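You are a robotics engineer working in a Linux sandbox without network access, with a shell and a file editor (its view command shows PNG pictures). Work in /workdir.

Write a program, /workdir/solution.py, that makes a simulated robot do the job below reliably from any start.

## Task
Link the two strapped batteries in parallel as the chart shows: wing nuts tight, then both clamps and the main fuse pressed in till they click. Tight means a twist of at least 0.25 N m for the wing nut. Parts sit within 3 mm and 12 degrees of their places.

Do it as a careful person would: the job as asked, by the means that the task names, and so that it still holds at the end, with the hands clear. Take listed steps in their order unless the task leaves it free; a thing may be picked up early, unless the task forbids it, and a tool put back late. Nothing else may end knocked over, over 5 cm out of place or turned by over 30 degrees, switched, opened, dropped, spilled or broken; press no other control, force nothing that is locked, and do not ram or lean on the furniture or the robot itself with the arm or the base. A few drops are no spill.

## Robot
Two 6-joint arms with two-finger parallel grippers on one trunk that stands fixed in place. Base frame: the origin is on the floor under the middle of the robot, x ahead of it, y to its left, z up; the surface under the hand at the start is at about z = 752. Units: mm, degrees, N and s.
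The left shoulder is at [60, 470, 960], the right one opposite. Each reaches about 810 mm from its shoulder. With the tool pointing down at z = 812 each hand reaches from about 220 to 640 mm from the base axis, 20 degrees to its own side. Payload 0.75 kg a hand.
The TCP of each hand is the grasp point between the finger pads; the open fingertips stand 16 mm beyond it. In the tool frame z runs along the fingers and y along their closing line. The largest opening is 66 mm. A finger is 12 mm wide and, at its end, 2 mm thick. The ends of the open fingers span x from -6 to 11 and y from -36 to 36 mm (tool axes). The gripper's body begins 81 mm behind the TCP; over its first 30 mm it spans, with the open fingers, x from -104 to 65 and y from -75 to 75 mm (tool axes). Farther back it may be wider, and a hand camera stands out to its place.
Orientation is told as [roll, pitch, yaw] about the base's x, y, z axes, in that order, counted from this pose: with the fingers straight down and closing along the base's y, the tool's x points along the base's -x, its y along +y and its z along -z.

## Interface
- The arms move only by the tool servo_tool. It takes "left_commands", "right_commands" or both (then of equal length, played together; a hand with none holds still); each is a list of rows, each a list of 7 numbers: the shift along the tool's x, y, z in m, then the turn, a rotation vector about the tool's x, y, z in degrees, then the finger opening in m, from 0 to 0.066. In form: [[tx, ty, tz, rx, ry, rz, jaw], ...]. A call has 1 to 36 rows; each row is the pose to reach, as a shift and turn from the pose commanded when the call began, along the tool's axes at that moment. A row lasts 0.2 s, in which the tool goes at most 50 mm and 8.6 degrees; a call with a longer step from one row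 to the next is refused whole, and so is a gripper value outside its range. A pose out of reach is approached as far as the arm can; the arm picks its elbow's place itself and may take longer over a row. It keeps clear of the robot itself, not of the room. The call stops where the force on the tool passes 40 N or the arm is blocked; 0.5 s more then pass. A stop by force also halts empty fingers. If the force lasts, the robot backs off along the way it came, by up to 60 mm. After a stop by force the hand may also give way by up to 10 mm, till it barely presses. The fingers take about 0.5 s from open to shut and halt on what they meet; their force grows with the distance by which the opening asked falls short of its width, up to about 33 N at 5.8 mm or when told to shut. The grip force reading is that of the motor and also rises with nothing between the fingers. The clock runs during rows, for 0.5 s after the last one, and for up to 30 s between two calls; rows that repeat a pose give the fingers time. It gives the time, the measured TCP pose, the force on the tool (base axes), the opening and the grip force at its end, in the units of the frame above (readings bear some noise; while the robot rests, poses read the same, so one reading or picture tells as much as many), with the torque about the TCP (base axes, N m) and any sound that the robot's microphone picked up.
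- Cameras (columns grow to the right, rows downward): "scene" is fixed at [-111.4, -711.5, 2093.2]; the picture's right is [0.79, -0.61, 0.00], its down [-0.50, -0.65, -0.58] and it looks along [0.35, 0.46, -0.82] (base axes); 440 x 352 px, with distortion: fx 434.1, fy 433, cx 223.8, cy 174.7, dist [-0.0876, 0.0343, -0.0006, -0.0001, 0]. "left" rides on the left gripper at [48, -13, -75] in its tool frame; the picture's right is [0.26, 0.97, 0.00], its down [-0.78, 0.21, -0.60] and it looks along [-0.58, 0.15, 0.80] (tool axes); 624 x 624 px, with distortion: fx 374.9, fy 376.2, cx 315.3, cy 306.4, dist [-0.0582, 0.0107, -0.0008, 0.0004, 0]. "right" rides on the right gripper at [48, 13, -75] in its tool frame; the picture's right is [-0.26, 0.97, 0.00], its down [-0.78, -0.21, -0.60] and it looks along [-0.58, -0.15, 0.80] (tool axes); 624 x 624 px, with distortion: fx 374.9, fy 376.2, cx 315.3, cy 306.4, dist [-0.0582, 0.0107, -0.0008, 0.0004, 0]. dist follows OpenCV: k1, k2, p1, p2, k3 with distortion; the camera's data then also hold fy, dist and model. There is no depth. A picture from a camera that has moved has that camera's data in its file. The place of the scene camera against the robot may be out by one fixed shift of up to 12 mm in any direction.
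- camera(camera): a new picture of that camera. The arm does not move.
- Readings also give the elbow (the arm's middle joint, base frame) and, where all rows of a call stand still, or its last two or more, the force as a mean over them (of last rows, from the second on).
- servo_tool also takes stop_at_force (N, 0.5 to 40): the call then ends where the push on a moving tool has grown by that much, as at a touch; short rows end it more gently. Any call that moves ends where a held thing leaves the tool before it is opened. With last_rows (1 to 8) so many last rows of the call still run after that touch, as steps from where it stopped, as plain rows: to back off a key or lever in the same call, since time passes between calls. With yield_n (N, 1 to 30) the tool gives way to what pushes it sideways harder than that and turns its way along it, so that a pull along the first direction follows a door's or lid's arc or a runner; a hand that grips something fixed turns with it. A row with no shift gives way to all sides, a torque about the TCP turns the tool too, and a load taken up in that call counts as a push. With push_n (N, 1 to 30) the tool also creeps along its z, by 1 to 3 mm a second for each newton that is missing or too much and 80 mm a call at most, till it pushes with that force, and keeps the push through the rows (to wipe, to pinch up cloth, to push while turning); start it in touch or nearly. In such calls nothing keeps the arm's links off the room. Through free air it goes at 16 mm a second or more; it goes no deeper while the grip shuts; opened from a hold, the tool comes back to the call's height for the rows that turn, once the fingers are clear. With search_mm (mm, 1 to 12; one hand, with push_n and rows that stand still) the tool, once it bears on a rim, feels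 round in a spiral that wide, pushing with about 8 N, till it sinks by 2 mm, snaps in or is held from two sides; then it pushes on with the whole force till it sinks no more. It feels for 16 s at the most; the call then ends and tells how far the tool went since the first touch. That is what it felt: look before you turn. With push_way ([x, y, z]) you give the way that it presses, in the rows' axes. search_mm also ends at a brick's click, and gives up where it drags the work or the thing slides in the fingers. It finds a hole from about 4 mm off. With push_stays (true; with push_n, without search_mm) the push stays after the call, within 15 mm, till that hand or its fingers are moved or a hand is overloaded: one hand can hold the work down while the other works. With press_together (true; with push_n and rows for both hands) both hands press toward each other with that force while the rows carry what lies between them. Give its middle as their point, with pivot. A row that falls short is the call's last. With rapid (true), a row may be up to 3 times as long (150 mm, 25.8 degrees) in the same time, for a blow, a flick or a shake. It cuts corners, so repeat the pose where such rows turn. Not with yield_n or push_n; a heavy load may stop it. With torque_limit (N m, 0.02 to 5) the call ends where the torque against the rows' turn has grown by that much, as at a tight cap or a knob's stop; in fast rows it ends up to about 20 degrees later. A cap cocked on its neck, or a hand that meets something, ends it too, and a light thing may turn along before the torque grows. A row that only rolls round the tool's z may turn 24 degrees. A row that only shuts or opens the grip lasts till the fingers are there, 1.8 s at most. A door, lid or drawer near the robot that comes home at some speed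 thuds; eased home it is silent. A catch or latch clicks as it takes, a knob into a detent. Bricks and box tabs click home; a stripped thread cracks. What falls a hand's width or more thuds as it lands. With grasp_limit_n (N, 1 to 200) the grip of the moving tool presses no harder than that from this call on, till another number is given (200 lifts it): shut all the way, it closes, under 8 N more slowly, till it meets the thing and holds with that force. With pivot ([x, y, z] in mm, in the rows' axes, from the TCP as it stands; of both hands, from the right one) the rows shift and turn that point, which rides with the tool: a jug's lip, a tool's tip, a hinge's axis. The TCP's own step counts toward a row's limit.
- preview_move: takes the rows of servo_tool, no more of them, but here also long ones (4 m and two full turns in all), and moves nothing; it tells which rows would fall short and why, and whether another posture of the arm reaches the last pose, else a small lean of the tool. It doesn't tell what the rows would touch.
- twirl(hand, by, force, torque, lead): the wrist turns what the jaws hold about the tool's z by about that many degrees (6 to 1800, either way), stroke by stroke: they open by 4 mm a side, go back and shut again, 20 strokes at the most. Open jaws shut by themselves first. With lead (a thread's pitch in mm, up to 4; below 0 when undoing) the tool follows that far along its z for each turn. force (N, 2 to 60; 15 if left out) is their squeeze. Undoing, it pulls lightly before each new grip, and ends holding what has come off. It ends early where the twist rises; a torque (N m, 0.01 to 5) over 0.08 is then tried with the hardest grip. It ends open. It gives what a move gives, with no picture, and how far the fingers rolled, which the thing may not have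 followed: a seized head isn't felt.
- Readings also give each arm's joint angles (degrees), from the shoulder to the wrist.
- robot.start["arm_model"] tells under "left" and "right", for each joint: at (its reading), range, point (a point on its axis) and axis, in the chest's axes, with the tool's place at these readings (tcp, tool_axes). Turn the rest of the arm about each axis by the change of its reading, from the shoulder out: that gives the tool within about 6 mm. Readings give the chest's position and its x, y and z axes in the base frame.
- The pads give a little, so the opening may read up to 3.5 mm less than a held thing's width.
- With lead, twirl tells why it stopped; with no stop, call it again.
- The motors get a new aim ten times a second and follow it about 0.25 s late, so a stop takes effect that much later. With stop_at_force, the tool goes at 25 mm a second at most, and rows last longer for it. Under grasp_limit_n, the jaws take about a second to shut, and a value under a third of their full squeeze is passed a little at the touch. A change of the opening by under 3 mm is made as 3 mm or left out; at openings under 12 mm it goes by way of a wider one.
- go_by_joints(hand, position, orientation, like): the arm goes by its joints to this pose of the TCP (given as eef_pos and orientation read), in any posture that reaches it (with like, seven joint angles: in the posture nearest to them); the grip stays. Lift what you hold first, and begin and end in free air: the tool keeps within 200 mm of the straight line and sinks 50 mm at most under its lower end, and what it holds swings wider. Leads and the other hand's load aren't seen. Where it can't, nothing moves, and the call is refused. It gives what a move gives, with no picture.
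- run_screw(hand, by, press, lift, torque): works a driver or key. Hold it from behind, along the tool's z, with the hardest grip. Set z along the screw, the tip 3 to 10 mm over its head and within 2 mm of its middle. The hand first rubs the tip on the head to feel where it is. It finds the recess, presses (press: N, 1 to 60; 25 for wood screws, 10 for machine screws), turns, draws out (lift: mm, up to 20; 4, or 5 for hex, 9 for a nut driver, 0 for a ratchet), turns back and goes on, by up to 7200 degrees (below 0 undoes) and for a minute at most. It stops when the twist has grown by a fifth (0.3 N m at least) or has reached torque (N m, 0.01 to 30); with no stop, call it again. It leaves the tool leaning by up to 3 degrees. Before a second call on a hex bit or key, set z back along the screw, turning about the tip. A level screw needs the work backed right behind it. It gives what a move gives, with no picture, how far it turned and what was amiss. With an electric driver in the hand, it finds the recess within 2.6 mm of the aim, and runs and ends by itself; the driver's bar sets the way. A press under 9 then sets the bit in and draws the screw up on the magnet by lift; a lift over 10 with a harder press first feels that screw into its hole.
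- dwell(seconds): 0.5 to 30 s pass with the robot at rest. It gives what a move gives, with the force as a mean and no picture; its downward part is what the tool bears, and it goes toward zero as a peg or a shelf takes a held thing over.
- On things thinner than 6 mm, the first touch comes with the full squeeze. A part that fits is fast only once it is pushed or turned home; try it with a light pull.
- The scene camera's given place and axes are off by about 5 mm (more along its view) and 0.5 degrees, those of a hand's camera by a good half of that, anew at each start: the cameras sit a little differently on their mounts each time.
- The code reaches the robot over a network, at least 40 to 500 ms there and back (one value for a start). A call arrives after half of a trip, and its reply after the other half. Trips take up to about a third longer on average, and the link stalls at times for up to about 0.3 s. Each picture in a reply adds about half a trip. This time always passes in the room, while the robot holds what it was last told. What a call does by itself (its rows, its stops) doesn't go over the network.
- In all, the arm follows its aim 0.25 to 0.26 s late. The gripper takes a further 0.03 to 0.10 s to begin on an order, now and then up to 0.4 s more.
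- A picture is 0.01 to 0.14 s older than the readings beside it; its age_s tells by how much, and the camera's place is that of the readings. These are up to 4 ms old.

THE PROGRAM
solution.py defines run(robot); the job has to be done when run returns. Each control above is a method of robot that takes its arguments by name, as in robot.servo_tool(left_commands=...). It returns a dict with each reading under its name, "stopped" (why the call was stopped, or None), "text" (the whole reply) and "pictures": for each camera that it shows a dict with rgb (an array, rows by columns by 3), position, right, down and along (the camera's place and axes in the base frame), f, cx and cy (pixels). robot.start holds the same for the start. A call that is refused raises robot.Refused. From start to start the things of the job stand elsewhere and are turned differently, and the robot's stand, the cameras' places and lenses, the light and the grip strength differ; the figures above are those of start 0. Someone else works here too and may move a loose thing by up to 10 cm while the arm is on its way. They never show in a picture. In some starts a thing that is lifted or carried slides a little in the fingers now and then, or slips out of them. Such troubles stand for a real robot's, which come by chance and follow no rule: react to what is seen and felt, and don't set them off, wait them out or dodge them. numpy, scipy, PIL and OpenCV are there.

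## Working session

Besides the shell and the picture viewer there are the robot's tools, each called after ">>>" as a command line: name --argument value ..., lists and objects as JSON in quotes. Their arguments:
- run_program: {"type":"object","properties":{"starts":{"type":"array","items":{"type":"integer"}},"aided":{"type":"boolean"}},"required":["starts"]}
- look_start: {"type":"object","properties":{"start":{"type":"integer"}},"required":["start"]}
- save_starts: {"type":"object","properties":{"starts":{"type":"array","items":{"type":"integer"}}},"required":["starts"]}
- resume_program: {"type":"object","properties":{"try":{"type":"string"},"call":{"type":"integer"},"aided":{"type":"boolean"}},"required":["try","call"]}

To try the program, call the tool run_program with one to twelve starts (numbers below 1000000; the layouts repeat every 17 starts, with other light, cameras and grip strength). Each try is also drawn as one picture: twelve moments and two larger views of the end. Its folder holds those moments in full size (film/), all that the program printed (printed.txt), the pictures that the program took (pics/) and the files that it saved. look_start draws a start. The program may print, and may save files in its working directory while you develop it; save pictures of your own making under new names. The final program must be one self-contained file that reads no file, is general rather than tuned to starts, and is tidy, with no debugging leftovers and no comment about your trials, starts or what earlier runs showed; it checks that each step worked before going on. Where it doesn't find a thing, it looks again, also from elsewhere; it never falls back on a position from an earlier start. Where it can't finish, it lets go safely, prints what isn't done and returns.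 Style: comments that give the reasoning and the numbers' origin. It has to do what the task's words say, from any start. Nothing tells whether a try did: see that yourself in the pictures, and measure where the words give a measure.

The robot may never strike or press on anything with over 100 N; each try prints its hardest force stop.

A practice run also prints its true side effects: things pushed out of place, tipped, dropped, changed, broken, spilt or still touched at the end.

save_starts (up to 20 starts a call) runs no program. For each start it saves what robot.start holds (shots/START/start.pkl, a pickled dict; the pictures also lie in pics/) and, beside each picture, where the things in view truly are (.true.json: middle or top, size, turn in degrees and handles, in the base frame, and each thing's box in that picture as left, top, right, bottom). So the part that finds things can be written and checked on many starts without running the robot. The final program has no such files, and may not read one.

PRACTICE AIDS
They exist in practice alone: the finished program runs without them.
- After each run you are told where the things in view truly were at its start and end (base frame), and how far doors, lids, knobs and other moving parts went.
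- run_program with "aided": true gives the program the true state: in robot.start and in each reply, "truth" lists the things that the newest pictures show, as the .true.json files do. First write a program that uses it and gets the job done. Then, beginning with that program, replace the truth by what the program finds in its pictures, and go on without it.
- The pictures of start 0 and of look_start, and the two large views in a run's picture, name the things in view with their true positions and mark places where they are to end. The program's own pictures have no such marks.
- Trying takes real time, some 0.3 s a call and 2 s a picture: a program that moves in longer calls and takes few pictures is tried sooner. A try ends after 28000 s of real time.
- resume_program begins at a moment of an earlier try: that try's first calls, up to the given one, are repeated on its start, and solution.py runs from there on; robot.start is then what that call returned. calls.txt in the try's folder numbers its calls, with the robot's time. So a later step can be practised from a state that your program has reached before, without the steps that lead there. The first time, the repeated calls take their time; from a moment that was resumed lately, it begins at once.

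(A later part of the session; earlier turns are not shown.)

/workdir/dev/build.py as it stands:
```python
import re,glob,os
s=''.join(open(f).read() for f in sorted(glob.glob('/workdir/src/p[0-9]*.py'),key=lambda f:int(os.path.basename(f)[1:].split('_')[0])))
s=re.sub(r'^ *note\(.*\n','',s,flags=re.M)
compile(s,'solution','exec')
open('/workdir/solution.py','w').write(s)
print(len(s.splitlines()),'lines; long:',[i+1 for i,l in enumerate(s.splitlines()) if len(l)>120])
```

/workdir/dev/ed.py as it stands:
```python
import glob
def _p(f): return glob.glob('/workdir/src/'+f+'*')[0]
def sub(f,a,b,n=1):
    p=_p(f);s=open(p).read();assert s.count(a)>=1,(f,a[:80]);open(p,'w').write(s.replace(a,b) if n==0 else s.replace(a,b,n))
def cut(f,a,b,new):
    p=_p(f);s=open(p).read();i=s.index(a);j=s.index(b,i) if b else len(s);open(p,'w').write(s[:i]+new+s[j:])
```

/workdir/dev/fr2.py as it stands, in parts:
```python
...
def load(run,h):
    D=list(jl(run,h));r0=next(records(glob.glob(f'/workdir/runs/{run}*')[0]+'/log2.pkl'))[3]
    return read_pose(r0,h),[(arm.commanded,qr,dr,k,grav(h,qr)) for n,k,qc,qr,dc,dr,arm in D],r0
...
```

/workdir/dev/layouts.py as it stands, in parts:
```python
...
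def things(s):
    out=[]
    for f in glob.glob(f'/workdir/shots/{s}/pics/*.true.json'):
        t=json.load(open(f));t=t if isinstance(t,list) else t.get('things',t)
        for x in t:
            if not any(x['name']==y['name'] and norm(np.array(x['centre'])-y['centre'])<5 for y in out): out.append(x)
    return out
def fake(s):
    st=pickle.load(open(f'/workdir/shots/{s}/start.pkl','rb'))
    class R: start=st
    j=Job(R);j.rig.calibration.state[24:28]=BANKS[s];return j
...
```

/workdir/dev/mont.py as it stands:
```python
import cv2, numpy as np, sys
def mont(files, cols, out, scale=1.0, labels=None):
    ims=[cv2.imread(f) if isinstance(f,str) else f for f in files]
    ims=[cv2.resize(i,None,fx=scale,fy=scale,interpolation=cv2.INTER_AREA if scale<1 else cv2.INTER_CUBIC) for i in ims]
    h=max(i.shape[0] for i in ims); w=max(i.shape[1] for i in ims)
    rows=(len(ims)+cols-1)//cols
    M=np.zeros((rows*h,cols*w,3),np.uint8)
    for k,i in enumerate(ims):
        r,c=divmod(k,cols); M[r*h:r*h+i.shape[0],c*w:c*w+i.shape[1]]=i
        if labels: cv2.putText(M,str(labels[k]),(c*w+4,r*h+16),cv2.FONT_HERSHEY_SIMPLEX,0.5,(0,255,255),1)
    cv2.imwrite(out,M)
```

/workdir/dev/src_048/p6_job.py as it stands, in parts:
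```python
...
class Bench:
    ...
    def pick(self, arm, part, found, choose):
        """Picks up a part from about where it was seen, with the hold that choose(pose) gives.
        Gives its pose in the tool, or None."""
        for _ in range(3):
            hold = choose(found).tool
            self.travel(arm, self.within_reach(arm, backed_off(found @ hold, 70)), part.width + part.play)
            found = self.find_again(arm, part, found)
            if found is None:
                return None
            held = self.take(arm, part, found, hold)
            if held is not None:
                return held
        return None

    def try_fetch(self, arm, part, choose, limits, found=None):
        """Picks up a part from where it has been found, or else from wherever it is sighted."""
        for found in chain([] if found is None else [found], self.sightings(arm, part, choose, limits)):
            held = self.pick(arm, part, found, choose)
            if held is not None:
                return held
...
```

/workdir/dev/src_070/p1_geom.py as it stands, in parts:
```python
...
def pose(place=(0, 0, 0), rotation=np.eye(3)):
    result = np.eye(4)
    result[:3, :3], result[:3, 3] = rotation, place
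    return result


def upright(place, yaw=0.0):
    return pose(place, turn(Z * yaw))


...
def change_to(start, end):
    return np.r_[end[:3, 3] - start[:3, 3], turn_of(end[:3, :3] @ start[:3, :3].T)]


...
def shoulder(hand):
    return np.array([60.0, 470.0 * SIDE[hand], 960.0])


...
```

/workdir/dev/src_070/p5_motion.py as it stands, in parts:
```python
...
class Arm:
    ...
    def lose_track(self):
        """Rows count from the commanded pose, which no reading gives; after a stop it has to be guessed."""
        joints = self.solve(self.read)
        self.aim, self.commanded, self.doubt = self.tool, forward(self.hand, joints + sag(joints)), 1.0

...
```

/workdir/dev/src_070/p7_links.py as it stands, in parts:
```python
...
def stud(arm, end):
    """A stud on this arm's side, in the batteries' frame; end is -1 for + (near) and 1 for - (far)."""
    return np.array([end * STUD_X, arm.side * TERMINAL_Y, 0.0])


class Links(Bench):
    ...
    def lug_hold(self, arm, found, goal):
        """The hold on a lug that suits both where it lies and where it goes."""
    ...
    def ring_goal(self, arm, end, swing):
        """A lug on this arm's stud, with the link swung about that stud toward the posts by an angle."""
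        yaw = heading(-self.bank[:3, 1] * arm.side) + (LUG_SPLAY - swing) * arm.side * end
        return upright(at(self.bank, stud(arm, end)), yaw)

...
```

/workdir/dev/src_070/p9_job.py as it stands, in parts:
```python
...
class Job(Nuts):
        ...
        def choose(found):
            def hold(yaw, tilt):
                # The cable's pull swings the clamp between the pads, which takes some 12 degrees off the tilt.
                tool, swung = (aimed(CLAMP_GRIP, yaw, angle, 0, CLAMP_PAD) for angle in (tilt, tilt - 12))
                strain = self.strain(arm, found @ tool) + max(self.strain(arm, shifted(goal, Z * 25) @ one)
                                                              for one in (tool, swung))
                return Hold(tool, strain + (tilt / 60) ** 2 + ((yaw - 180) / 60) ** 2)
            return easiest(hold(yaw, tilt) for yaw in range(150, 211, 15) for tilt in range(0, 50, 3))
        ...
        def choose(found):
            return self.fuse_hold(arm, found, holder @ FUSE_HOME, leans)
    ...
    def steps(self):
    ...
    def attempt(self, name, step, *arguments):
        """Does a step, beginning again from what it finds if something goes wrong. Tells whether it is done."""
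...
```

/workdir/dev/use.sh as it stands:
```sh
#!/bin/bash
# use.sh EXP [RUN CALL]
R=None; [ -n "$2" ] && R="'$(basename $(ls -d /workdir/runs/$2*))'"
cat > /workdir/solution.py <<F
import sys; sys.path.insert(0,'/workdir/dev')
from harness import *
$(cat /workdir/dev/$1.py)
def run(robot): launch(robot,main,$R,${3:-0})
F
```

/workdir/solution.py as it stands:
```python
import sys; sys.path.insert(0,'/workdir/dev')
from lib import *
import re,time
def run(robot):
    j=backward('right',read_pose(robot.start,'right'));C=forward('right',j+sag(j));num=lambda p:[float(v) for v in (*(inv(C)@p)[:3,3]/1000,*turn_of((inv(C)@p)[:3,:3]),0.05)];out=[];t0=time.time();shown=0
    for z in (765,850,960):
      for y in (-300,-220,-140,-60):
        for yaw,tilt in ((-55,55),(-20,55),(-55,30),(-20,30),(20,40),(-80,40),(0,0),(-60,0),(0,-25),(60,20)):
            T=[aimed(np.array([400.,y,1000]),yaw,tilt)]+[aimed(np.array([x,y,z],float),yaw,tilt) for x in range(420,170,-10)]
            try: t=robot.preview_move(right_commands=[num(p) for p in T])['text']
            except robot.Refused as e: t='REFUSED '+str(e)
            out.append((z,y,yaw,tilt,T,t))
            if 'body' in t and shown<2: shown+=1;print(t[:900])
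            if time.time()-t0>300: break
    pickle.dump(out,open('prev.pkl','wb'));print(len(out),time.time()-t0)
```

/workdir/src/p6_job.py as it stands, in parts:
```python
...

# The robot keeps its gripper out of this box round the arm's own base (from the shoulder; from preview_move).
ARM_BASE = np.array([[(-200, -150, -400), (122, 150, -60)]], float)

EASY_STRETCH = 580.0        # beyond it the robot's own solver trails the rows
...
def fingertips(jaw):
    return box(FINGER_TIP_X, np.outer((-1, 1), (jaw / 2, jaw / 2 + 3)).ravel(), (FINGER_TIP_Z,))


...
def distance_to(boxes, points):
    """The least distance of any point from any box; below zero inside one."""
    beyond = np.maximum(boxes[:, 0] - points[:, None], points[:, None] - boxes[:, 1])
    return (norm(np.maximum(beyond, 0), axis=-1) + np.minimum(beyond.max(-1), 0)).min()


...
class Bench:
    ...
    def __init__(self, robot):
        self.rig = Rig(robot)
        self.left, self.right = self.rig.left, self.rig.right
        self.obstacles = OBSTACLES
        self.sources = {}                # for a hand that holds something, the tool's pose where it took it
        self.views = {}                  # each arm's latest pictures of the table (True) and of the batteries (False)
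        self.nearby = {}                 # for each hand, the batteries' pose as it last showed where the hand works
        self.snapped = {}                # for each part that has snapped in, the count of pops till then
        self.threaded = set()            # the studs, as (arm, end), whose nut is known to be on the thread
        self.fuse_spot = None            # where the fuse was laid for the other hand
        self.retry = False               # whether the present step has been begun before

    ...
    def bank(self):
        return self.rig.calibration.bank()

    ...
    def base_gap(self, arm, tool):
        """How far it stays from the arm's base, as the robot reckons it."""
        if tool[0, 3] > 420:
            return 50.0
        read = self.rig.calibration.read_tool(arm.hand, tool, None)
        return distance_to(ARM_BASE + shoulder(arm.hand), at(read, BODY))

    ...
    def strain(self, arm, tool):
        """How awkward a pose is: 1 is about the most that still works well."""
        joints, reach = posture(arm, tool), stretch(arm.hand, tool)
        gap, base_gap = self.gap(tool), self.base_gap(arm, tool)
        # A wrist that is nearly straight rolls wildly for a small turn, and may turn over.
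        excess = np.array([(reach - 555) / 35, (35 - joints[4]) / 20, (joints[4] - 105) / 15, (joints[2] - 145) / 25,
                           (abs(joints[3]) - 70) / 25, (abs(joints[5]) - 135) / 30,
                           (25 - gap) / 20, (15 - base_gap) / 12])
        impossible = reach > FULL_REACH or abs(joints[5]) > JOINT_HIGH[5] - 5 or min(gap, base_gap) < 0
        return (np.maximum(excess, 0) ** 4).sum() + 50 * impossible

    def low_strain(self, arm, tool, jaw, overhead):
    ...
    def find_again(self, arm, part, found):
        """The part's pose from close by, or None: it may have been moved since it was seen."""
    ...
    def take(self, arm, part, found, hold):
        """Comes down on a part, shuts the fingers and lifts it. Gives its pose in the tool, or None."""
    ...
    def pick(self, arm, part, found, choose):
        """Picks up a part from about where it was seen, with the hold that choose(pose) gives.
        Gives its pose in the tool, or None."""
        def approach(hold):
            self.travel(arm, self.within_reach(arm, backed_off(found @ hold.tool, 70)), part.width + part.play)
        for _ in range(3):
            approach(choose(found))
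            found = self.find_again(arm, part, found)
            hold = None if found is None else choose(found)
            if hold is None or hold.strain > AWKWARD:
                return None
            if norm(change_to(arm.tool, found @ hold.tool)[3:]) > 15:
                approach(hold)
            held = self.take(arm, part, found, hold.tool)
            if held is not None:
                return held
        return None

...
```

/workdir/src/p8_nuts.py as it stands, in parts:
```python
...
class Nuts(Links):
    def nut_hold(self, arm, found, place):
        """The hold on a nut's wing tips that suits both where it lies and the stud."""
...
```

```bash
cd /workdir && cat > dev/e32.py <<'F'
from lib import *
import re
out=pickle.load(open('runs/082_start263/prev.pkl','rb'))
S=shoulder('right');P=[]
for z,y,yaw,tilt,T,t in out:
    m=re.search(r'\(row (\d+): ([^;]*); short by ([\d.]+)',t)
    if not m or 'body' not in m[2]: continue
    k=int(m[1])-1;p=T[k].copy();p[0,3]+=float(m[3]);P.append((z,y,yaw,tilt,p))
F=np.r_[BODY,fingertips(50)]
for name,pts in (('body',BODY),('with tips',F)):
  res=[]
  for x0 in range(150,200,2):
    for z0 in range(840,905,2):
        d=np.array([distance_to(np.array([[(-200,-900,0),(x0,900,z0)]],float),at(p,pts)) for z,y,*_,p in P if y==-140 and (z==765 or name!='body')])
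        res.append((np.sqrt((d**2).mean()),x0,z0,d.round()))
  res.sort(key=lambda r:r[0]);print(name,*res[:2],sep='\n')
F
python dev/e32.py; sed -n 32,41p src/p6_*.py; grep -n "def shoulder" -A3 src/p1*.py; grep -n "base_gap\|ARM_BASE" src/*.py; grep -n "\.pick(\|\.take(\|try_fetch(\|\.fetch(" src/*.py
```

```text
body
(7.352945375953025, 174, 840, array([ -7.,   7.,   3., -13., -14.,   4.,   4.,   5.,   3.,   3.]))
(7.535080740023337, 174, 842, array([ -7.,   7.,   3., -14., -14.,   4.,   3.,   5.,   3.,   3.]))
with tips
(8.501615488440006, 180, 840, array([-11.,   1.,   0., -19., -20.,  -2.,   2.,   0.,  -7.,  -1.,   4.,   4.,  11.,   7.,  11.,  10.,  -1.,   6.,  -0.,   9.]))
(8.558018291865515, 180, 842, array([-13.,   1.,  -1., -19., -20.,  -2.,   1.,  -1.,  -7.,  -2.,   2.,   2.,  11.,   7.,  11.,  10.,  -1.,   6.,  -2.,   9.]))
def fingertips(jaw):
    return box(FINGER_TIP_X, np.outer((-1, 1), (jaw / 2, jaw / 2 + 3)).ravel(), (FINGER_TIP_Z,))


def low_hold(point, yaw, tilt, lean=0.0, jaw=12.0):
    """The tool with its pads over a point and their lowest corner just above that point's level."""
    tool = aimed(point, yaw, tilt, lean, PAD)
    return shifted(tool, Z * (point[2] + 0.5 - at(tool, fingertips(jaw))[:, 2].min()))


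118:def shoulder(hand):
119-    return np.array([60.0, 470.0 * SIDE[hand], 960.0])
120-
121-
src/p6_job.py:20:ARM_BASE = np.array([[(-200, -150, -400), (122, 150, -60)]], float)
src/p6_job.py:118:        return shifted(tool, X * max(4 - self.base_gap(arm, tool), 0) - way(heading(wrist)) * max(excess, 0))
src/p6_job.py:135:    def base_gap(self, arm, tool):
src/p6_job.py:140:        return distance_to(ARM_BASE + shoulder(arm.hand), at(read, BODY))
src/p6_job.py:216:        gap, base_gap = self.gap(tool), self.base_gap(arm, tool)
src/p6_job.py:220:                           (25 - gap) / 20, (15 - base_gap) / 12])
src/p6_job.py:221:        impossible = reach > FULL_REACH or abs(joints[5]) > JOINT_HIGH[5] - 5 or min(gap, base_gap) < 0
src/p6_job.py:434:            held = self.take(arm, part, found, hold.tool)
src/p6_job.py:439:    def try_fetch(self, arm, part, choose, limits, found=None):
src/p6_job.py:442:            held = self.pick(arm, part, found, choose)
src/p6_job.py:449:        held = self.try_fetch(arm, part, choose, (AWKWARD, AWKWARD), found)
src/p7_links.py:50:        held = self.fetch(arm, lug, lambda found: self.lug_hold(arm, found, goal), found)
src/p7_links.py:100:            held = self.take(arm, lug, found, hold.tool)
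src/p8_nuts.py:75:        held = self.take(arm, NUT, found, hold)
src/p8_nuts.py:118:            held = self.try_fetch(arm, NUT, lambda found: self.nut_hold(arm, found, place), (EASY,), found)
src/p8_nuts.py:332:            held = self.pick(arm, LOOSE_NUT, nut, lambda found: self.nut_hold(arm, found, place))
src/p9_job.py:71:            held = self.fetch(arm, clamp, choose, found)
src/p9_job.py:106:        held = self.try_fetch(arm, FUSE, lambda found: self.fuse_hold(arm, found, spot, leans), (AWKWARD, AWKWARD))
src/p9_job.py:129:        held = self.try_fetch(arm, FUSE, choose, (AWKWARD,), self.fuse_spot if found is None else found)
src/p9_job.py:133:            held = self.fetch(arm, FUSE, choose, self.fuse_spot)
```

```bash
cd /workdir && cp -r src dev/src_079 && python - <<'F'
import sys; sys.path.insert(0,'dev')
from ed import *
sub('p6','''# The robot keeps its gripper out of this box round the arm's own base (from the shoulder; from preview_move).
ARM_BASE = np.array([[(-200, -150, -400), (122, 150, -60)]], float)
''','''# The robot keeps its gripper out of these boxes round the arm's own base and round the trunk that carries
# both bases (from the shoulder; from preview_move).
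ARM_BASE = np.array([[(-200, -150, -400), (122, 150, -60)], [(-200, -900, -400), (120, 900, -110)]], float)
''')
sub('p6','''"""How far it stays from the arm's base, as the robot reckons it."""''','''"""How far it stays from the arm's base and the trunk, as the robot reckons it."""''')
sub('p6','''        self.fuse_spot = None ''','''        self.thwarted = []               # the grasps on the way to which an arm was stopped or fell short
        self.fuse_spot = None ''')
sub('p6','''        return (np.maximum(excess, 0) ** 4).sum() + 50 * impossible
''','''        # Once may be chance; a grasp that has been thwarted twice has something in its way.
        barred = sum(norm(change_to(tool, grasp) / np.repeat((30, 20), 3)) < 1 for grasp in self.thwarted) > 1
        return (np.maximum(excess, 0) ** 4).sum() + 50 * (impossible or barred)
''')
sub('p6','''            approach(choose(found))
            found = self.find_again(arm, part, found)
            hold = None if found is None else choose(found)
            if hold is None or hold.strain > AWKWARD:
                return None
            if norm(change_to(arm.tool, found @ hold.tool)[3:]) > 15:
                approach(hold)
            held = self.take(arm, part, found, hold.tool)
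            if held is not None:
''','''            hold = choose(found)
            try:
                approach(hold)
                found = self.find_again(arm, part, found)
                hold = None if found is None else choose(found)
                if hold is None or hold.strain > AWKWARD:
                    return None
                if norm(change_to(arm.tool, found @ hold.tool)[3:]) > 15:
                    approach(hold)
                held = self.take(arm, part, found, hold.tool)
            except Trouble:
                self.thwarted.append(found @ hold.tool)
                raise
            if held is not None:
''')
F
cat dev/layouts.py | head -20; sed -n 1,62p src/p7_*.py; ls shots | head -30 | tr '\n' ' '; bash dev/use.sh t90
```

```text
from lib import *
BANKS=pickle.load(open('/workdir/dev/banks.pkl','rb'))
def things(s):
    out=[]
    for f in glob.glob(f'/workdir/shots/{s}/pics/*.true.json'):
        t=json.load(open(f));t=t if isinstance(t,list) else t.get('things',t)
        for x in t:
            if not any(x['name']==y['name'] and norm(np.array(x['centre'])-y['centre'])<5 for y in out): out.append(x)
    return out
def fake(s):
    st=pickle.load(open(f'/workdir/shots/{s}/start.pkl','rb'))
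    class R: start=st
    j=Job(R);j.rig.calibration.state[24:28]=BANKS[s];return j
if __name__=='__main__':
  for s in range(17):
    T=things(s);b=BANKS[s]
    def f(n): return ' '.join('(%d,%d,%d)'%(t['centre'][0],t['centre'][1],t.get('yaw',0)) for t in T if t['name']==n)
    print(s,'B(%d,%d)'%tuple(b[:2]),'RL',f('red ring lug'),'BL',f('black ring lug'),'N',f('wing nut'),'RC',f('red push-on clamp'),'BC',f('black push-on clamp'),'F',f('main fuse'))
  print({t['name'] for s in range(17) for t in things(s)})


# ------------------------------------------------------------------ the links
# A link is stiff: its rings lie as far apart as the studs, and each lug points 28 degrees off the line
# between them. No arm reaches both batteries' far studs, so each arm fits the ring on its own side.

LUG_SPLAY = 28.0
LINK_SWING = 8.6            # the free ring comes down 30 mm beside its stud, short of the post


def stud(arm, end):
    """A stud on this arm's side, in the batteries' frame; end is -1 for + (near) and 1 for - (far)."""
    return np.array([end * STUD_X, arm.side * TERMINAL_Y, 0.0])


class Links(Bench):
    def tipped(self, ring, tip):
        """A ring tipped about the line between the link's two studs, which doesn't lift the other ring."""
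        return turned_about(ring, ring[:3, 3], -self.bank[:3, 1] * tip)

    def ring_tip(self, arm, goal, hold):
        """How far to tip a ring over its stud, with the strain then. A tipped hand reaches farther, and
        the hole still passes the stud up to 20 degrees."""
        def strain(tip):
            tool = self.tipped(shifted(goal, Z * 14), tip) @ hold
            return self.strain(arm, tool) + (tip / 15) ** 2 + max(12 - self.gap(tool), 0) ** 2 / 25
        return min((strain(tip), tip) for tip in (0, 5, 10, 15))

    def lug_hold(self, arm, found, goal):
        """The hold on a lug that suits both where it lies and where it goes."""
        def hold(tilt, lean):
            # Close to the ring, which then levers little, but 4 mm clear of the neck: that is wider than
            # the barrel and would be pinched at a corner.
            tool = low_hold(0 * X, 0, tilt, lean)
            tool = shifted(tool, X * (23 - at(tool, (FINGER_TIP_X[1], 0, FINGER_TIP_Z))[0]))
            return Hold(tool, self.strain(arm, found @ tool) + self.ring_tip(arm, goal, tool)[0]
                        + (lean / 15) ** 2 + (tilt / 100) ** 2)
        if angle_between(found[:3, 0], goal[:3, 0]) > 85:       # the link's other end
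            return Hold(hold(3, 0).tool, np.inf)
        return easiest(hold(tilt, lean) for tilt in range(3, 53, 4) for lean in (0, -5, 5, -10, 10))

    def ring_goal(self, arm, end, swing):
        """A lug on this arm's stud, with the link swung about that stud toward the posts by an angle."""
        yaw = heading(-self.bank[:3, 1] * arm.side) + (LUG_SPLAY - swing) * arm.side * end
        return upright(at(self.bank, stud(arm, end)), yaw)

    def first_ring(self, arm, lug, end, found=None):
        """Brings the link, and puts the ring by which it is carried on this arm's stud."""
        goal = self.ring_goal(arm, end, LINK_SWING)
        held = self.fetch(arm, lug, lambda found: self.lug_hold(arm, found, goal), found)
        # Its way keeps off the table's and the batteries' edges, over which it would be lost if it slipped.
        inward = X * np.clip(self.bank[0, 3] - 65 - arm.aim[0, 3], 0, 120)
        self.move(arm, self.within_reach(arm, shifted(arm.aim, Z * 80)),
                  self.raised(arm, shifted(arm.aim, inward), LIFTED), speed=25)
        for shift, height in ((-70 * end * X, LIFTED), (0 * X, 110)):
            held = self.still_held(arm, lug, self.look(arm), held)
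            if self.ring_tip(arm, goal, inv(held))[0] > AWKWARD:
                raise Trouble(f"the {lug.name} swung round in the fingers")
            self.move(arm, self.raised(arm, shifted(goal, shift) @ inv(held), height), speed=22)
        self.thread_ring(arm, lug, held, goal, stud(arm, end))
        self.park(arm)

0 1 10 11 12 13 14 15 16 2 3 4 5 6 7 8 9 
```

>>> run_program --starts '[263]' --aided true

```text
start 263: the program ran to its end; ended at 85 s after 51 calls; force stops 0; side effects: none; picture: runs/083_start263/film.png
truly, at the start (base frame, mm): red ring lug middle [321.0, -178.0, 746.0], turned -128.0 degrees; red ring lug middle [294.0, -339.0, 746.0], turned 108.0 degrees; black ring lug middle [321.0, 599.0, 746.0], turned -68.0 degrees; black ring lug middle [305.0, 437.0, 746.0], turned 56.0 degrees; wing nut middle [492.0, -154.0, 751.0], turned -34.0 degrees; wing nut middle [350.0, -274.0, 751.0], turned 39.0 degrees; red push-on clamp middle [652.0, -398.0, 752.0], turned -178.0 degrees; wing nut middle [392.0, 384.0, 751.0], turned -20.0 degrees; wing nut middle [455.0, 451.0, 751.0], turned 27.0 degrees; black push-on clamp middle [643.0, 611.0, 752.0], turned 6.0 degrees; main fuse middle [626.0, 544.0, 759.0], turned -6.0 degrees; red link middle [282.0, -254.0, 745.0]
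truly, at the end (base frame, mm): red ring lug middle [321.0, -178.0, 746.0], turned -128.0 degrees; red ring lug middle [294.0, -339.0, 746.0], turned 108.0 degrees; black ring lug middle [321.0, 599.0, 746.0], turned -68.0 degrees; black ring lug middle [305.0, 437.0, 746.0], turned 56.0 degrees; wing nut middle [492.0, -154.0, 751.0], turned -34.0 degrees; wing nut middle [350.0, -274.0, 751.0], turned 39.0 degrees; red push-on clamp middle [652.0, -398.0, 752.0], turned -178.0 degrees; wing nut middle [392.0, 384.0, 751.0], turned -20.0 degrees; wing nut middle [455.0, 451.0, 751.0], turned 27.0 degrees; black push-on clamp middle [643.0, 611.0, 752.0], turned 6.0 degrees; main fuse middle [626.0, 544.0, 759.0], turned -6.0 degrees; black link middle [339.0, 516.0, 745.0]; red link middle [282.0, -254.0, 745.0]; black feed middle [540.0, 509.0, 745.0]; red feed middle [530.0, -289.0, 745.0]; fuse rest middle [626.0, 543.0, 746.0], turned -6.0 degrees
```

```bash
cd /workdir; cat > dev/e33.py <<'F'
from layouts import *
import lib
from multiprocessing import Pool
NEW=lib.ARM_BASE
def both(f):
    r=[]
    for b in (NEW[:1],NEW): lib.ARM_BASE=b; r.append(f())
    return r
def one(s):
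    j=fake(s);out=[]
    for t in things(s):
        c=np.array(t['centre'],float);arm=j.left if c[1]>j.bank[1,3] else j.right
        for dx in (0,-40):
            F=upright(np.r_[c[0]+dx,c[1],j.table],t.get('yaw',0))
            if t['name']=='wing nut': fs=[lambda e=e:j.nut_hold(arm,F,stud(arm,e)) for e in (1,-1)]
            elif 'lug' in t['name']:
                F=F@pose(-X*20);fs=[lambda:j.lug_hold(arm,F,j.ring_goal(arm,-1 if 'red' in t['name'] else 1,LINK_SWING))]
            else: continue
            for k,f in enumerate(fs):
                a,b=both(f)
                if abs(a.strain-b.strain)>.15 and a.strain<1e3: out.append(f"{s} {t['name']} {c[:2]} dx{dx} k{k} strain {a.strain:.1f}->{b.strain:.1f} turn {norm(change_to(a.tool,b.tool)[3:]):.0f}")
    return out
for o in Pool(4).map(one,range(17)): print(*o,sep='\n',end='\n' if o else '')
F
(timeout 280 python dev/e33.py > view/e33.txt 2>&1 &) ; cat > dev/t93.py <<'F'
def main(job,r):
    job.rig.reply=r.start;arm=job.right;arm.jaw=48;arm.lose_track();job.left.lose_track()
    for step in job.steps()[3:5]: print('DONE',job.attempt(*step))
F
bash dev/use.sh t93 083 51
```

```text
(no output)
```

>>> resume_program --try "079_start263" --call 224 --aided true

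```text
start 263: the program ran to its end; ended at 1009 s after 353 calls; force stops 0; side effects: none; picture: runs/084_start263/film.png
truly, at the start (base frame, mm): red ring lug middle [321.0, -178.0, 746.0], turned -128.0 degrees; red ring lug middle [294.0, -339.0, 746.0], turned 108.0 degrees; black ring lug middle [321.0, 599.0, 746.0], turned -68.0 degrees; black ring lug middle [305.0, 437.0, 746.0], turned 56.0 degrees; wing nut middle [492.0, -154.0, 751.0], turned -34.0 degrees; wing nut middle [350.0, -274.0, 751.0], turned 39.0 degrees; red push-on clamp middle [652.0, -398.0, 752.0], turned -178.0 degrees; wing nut middle [392.0, 384.0, 751.0], turned -20.0 degrees; wing nut middle [455.0, 451.0, 751.0], turned 27.0 degrees; black push-on clamp middle [643.0, 611.0, 752.0], turned 6.0 degrees; main fuse middle [626.0, 544.0, 759.0], turned -6.0 degrees; red link middle [282.0, -254.0, 745.0]
truly, at the end (base frame, mm): red ring lug middle [326.0, 202.0, 929.0], turned -117.0 degrees; red ring lug middle [327.0, 38.0, 929.0], turned 117.0 degrees; black ring lug middle [615.0, 201.0, 929.0], turned -62.0 degrees; black ring lug middle [614.0, 38.0, 929.0], turned 62.0 degrees; wing nut middle [335.0, 20.0, 937.0], turned -57.0 degrees; red push-on clamp middle [652.0, -398.0, 752.0], turned -178.0 degrees; wing nut middle [392.0, 384.0, 751.0], turned -20.0 degrees; wing nut middle [455.0, 451.0, 751.0], turned 27.0 degrees; black push-on clamp middle [643.0, 611.0, 752.0], turned 6.0 degrees; main fuse middle [626.0, 544.0, 759.0], turned -6.0 degrees; red link middle [301.0, 120.0, 926.0]; black feed middle [540.0, 509.0, 745.0]; red feed middle [530.0, -289.0, 745.0]; fuse rest middle [626.0, 543.0, 746.0], turned -6.0 degrees
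```

```bash
cd /workdir; cat view/e33.txt; cut -c1-200 runs/084*/out.txt | grep -v "\] \. " | grep -v "near \|<" | tail -50
```

```text
11 wing nut [290. 196.] dx-40 k0 strain 0.6->0.9 turn 180
[126 t523] poke poke 5.88 860.92 70.11
[126 t523] wrench [-19, 19] a 70.11 from -21.89 to -4.89
[131 t531] shut 36.9 [ 0.34 -0.39 -0.    0.79  0.02 -0.12] [-0.8 -0.7  6.4] [0.02 0.17 0.07]
[132 t534] swung 36.9 [ 0.25 -0.49 -0.94 -0.34  0.09  0.34] [5.  3.5 0.1] [-0.22  0.01  0.07]
[134 t536] not risen [-0.27  0.91 -6.15 -0.13  0.32  0.14] [ 4.4  3.3 -2. ]
[138 t540] gain 17.26 0.07
[161 t583] poke poke 1.67 1388.21 59.06
[161 t583] wrench [-19, 19] a 59.06 from -32.94 to -15.94
[166 t593] shut 38.0 [-0.01 -0.29 -1.83  0.67 -0.06  0.23] [0.5 0.3 5.4] [-0.03  0.16  0.07]
[167 t595] swung 36.9 [ 0.16 -0.18 -0.21 -0.06 -0.04  0.47] [7.  3.7 0. ] [-0.23 -0.1   0.07]
[172 t601] gain 13.66 0.08
[207 t668] sweep sweep 3.4 1913.35 47.59
[207 t668] wrench [-19, 19] a 47.59 from -35.0 to -25.0
[212 t678] shut 36.9 [-0.16  0.87  0.05  0.4  -0.64 -0.21] [-3.3 -1.   1.8] [ 0.07 -0.12 -0.04]
[213 t680] swung 3.8 [0. 0. 0. 0. 0. 0.] [-2.1 -1.   0.1] [0.1  0.23 0.06]
[215 t684] not risen [ 0.2   0.58 -6.21 -0.13  0.33  0.09] [8.5 6.1 0.2]
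[219 t688] gain 105.47 0.06
[238 t726] poke poke 2.62 2278.51 55.39
[238 t726] wrench [-19, 19] a 55.39 from -35.0 to -19.61
[244 t736] shut 38.0 [-0.54  0.28 -0.79  0.29 -0.41  0.19] [-0.9 -1.5  2.1] [-0.09  0.08  0.07]
[245 t739] swung 36.9 [ 0.32  0.25 -2.79 -0.51 -0.1   0.1 ] [-4.1 -1.4  0. ] [-0.09 -0.21  0.09]
[250 t745] gain 10.05 0.09
[256 t755] not risen [-0.84 -0.57 -7.48  0.    0.29 -0.11] [-0.3  0.7 -2.1]
[261 t762] poke poke 2.58 2302.81 82.25
[261 t762] wrench [-19, 19] a 82.25 from -19.0 to 7.25
[267 t772] shut 35.7 [ 0.12  0.76 -0.11  0.47 -0.46 -0.22] [-3.8 -2.8  1.2] [ 0.06 -0.09  0.09]
[268 t774] swung 36.5 [ 1.77  1.16 -0.04  0.47 -0.42  0.73] [ 4.3  0.7 -3.9] [ 0.31 -0.09  0.52]
[273 t780] gain 19.23 0.52
[277 t785] nut on 0.75 132.27 2.73 101.37 (101, 937.0, 0)
[278 t791] DONE True
[278 t791] == the nut on the right + stud
[281 t794] scan wing nut [(0.46, array([ 490., -210.,  741.])), (0.31, array([299., -85., 741.])), (0.31, array([ 552., -191.,  741.]))]
[284 t799] scan wing nut [(0.4, array([ 537., -191.,  743.])), (0.39, array([ 485., -349.,  741.])), (0.38, array([ 516., -197.,  742.]))]
[287 t805] scan wing nut [(0.43, array([ 703., -229.,  743.])), (0.42, array([ 325., -782.,  743.])), (0.42, array([ 325., -785.,  741.]))]
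[290 t811] scan wing nut [(0.38, array([ 507., -372.,  741.])), (0.36, array([ 502., -369.,  741.])), (0.33, array([ 474., -341.,  740.]))]
[293 t816] scan wing nut [(0.75, array([ 486., -151.,  741.])), (0.36, array([ 610., -560.,  737.])), (0.35, array([ 549., -190.,  741.]))]
[296 t824] again wing nut 0.74 134 [ 1.1 -3.3  1.2 -0.6  0.3  0.3]
[299 t827] take 0.77 139.54 [ 0.46 -0.01  0.17 -0.28 -0.03  0.05]
[302 t832] at grasp [-0.48  0.42 -0.31 -0.31  0.    0.11] [ 34.3  40.1  90.6  11.8  30.1 -32.8] [-3.5 -3.3  1.9]
[317 t855] lowered wing nut {} [ 0.72  0.41 10.58] [ 0.6   0.31 -0.04] [-1.  -3.2  7.8]
[317 t855] engage from a 74.77
[325 t867] not risen [  0.28  -2.59 -10.68  -1.39   0.43   0.09] [ 0.7  0.  -2.1]
[329 t871] nut on 0.81 145.85 10.46 105.49 (105, 944.0, 0)
[332 t876] nut 0.84 151 [-0.07  0.2   0.47] h 11.28 a 105.69 true (105, 944.0, 0)
[336 t882] fork [-0.56  0.23  0.76 -0.19 -0.39 -0.11]
[387 t985] stopped 12 [ 62.   39.9  49.4  -2.8  82.5 -20. ] [-0.01 -0.01 -0.04] 26.2
[396 t995] tighten 18 [0.01 0.   0.01 0.05 0.02 0.01 0.06 0.57] [62.  39.9 49.5 -2.8 82.2 -3.7] [ 0.4  0.4 -3.9] 27.0
[403 t1004] nut on 0.79 142.76 2.9 118.7 (118, 937.0, 0)
[404 t1009] DONE True
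[404 t1009] real 485
```

```bash
cd /workdir && cut -c1-170 runs/084*/out.txt | grep -v "\] \. " | head -12; python dev/build.py && python dev/lint.py; cp solution.py dev/final_085.py; diff dev/final_079.py solution.py | grep -c '^[<>]'; cat > dev/lastnut.py <<'F'
# lastnut.py RUN starts...: the left hand's picture right after the long fork session of the left + nut
import sys,glob,os,cv2,numpy as np; sys.path.insert(0,'/workdir/dev')
from mont import mont
ims=[];L=[]
for s in sys.argv[2:]:
    N=sorted(int(os.path.basename(f).split('_')[0]) for f in glob.glob(f'/workdir/runs/{sys.argv[1]}_start{s}/pics/*_left.png'))
    gaps=[(a,b) for a,b in zip(N,N[1:]) if 55<b-a<130 and not any(glob.glob(f'/workdir/runs/{sys.argv[1]}_start{s}/pics/{k:03d}_right.png') for k in range(a,b))]
    for n in gaps[-1]:
        f=f'/workdir/runs/{sys.argv[1]}_start{s}/pics/{n:03d}_left.png'
        ims.append(cv2.rotate((255*(cv2.imread(f)/255.)**.7).astype(np.uint8),cv2.ROTATE_180)[250:530,170:470]);L.append(f'{s}/{n}')
mont(ims,4,'/workdir/view/a.png',1.0,L)
F
python dev/lastnut.py 079 255 257 261 262
```

```text
[51 t381] == the nut on the right - stud
[54 t384] scan wing nut [(0.85, array([ 282., -284.,  740.])), (0.35, array([ 494., -206.,  739.])), (0.31, array([289., -86., 742.]))]
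[57 t395] again wing nut 0.78 136 [ 3.6 -0.6  2.3  0.2 -0.1 -1. ]
[60 t398] take 0.72 126.28 [-0.21 -0.24 -0.45  0.08  0.07 -0.  ]
[62 t402] at grasp [ 0.56  0.59 -0.69 -0.13  0.48  0.34] [   7.5   37.9  124.3   53.3   65.4 -161.7] [-2.4 -0.5  1.6]
[77 t427] lowered wing nut {} [ 3.49  2.95 12.77] [ 1.92 -1.64  0.01] [2.4 2.2 8.3]
[78 t427]   < servo_tool the right tool went since the first touch: [-1.5, -0.5, -3.1] | stopped in row 10 (right hand): it sank and bears again, or is held from two side
[80 t440] lowered wing nut {'search_mm': 5} [ 0.47  0.19 10.44] [ 1.   -0.45  0.12] [-1.1 -1.   2.3]
[80 t440] engage from a 74.67
[84 t447] not risen [  1.48   0.13 -12.81  -0.99   0.48   0.04] [ 5.5  5.6 -1.8]
[88 t452] nut on 0.64 116.71 10.37 104.7 (105, 944.0, 0)
[91 t455] nut 0.74 125 [ 0.41 -0.19 -0.36] h 10.62 a 103.3 true (105, 944.0, 0)
2455 lines; long: []
unused def run
undefined set()
31
```

View /workdir/view/a.png

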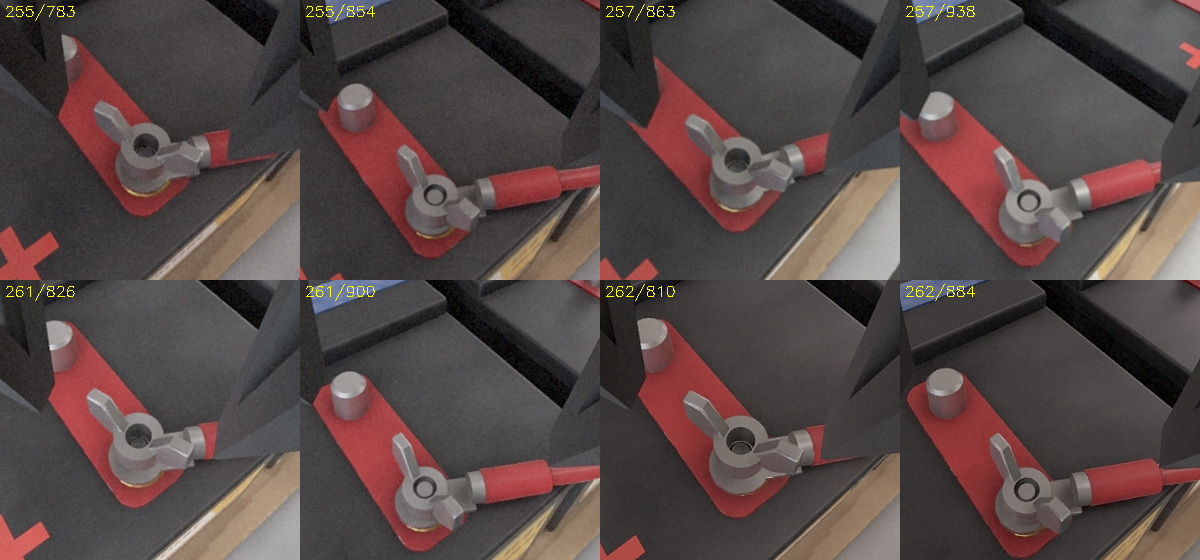

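```bash
cd /workdir && cmp solution.py dev/final_085.py
```

```text
(no output)
```

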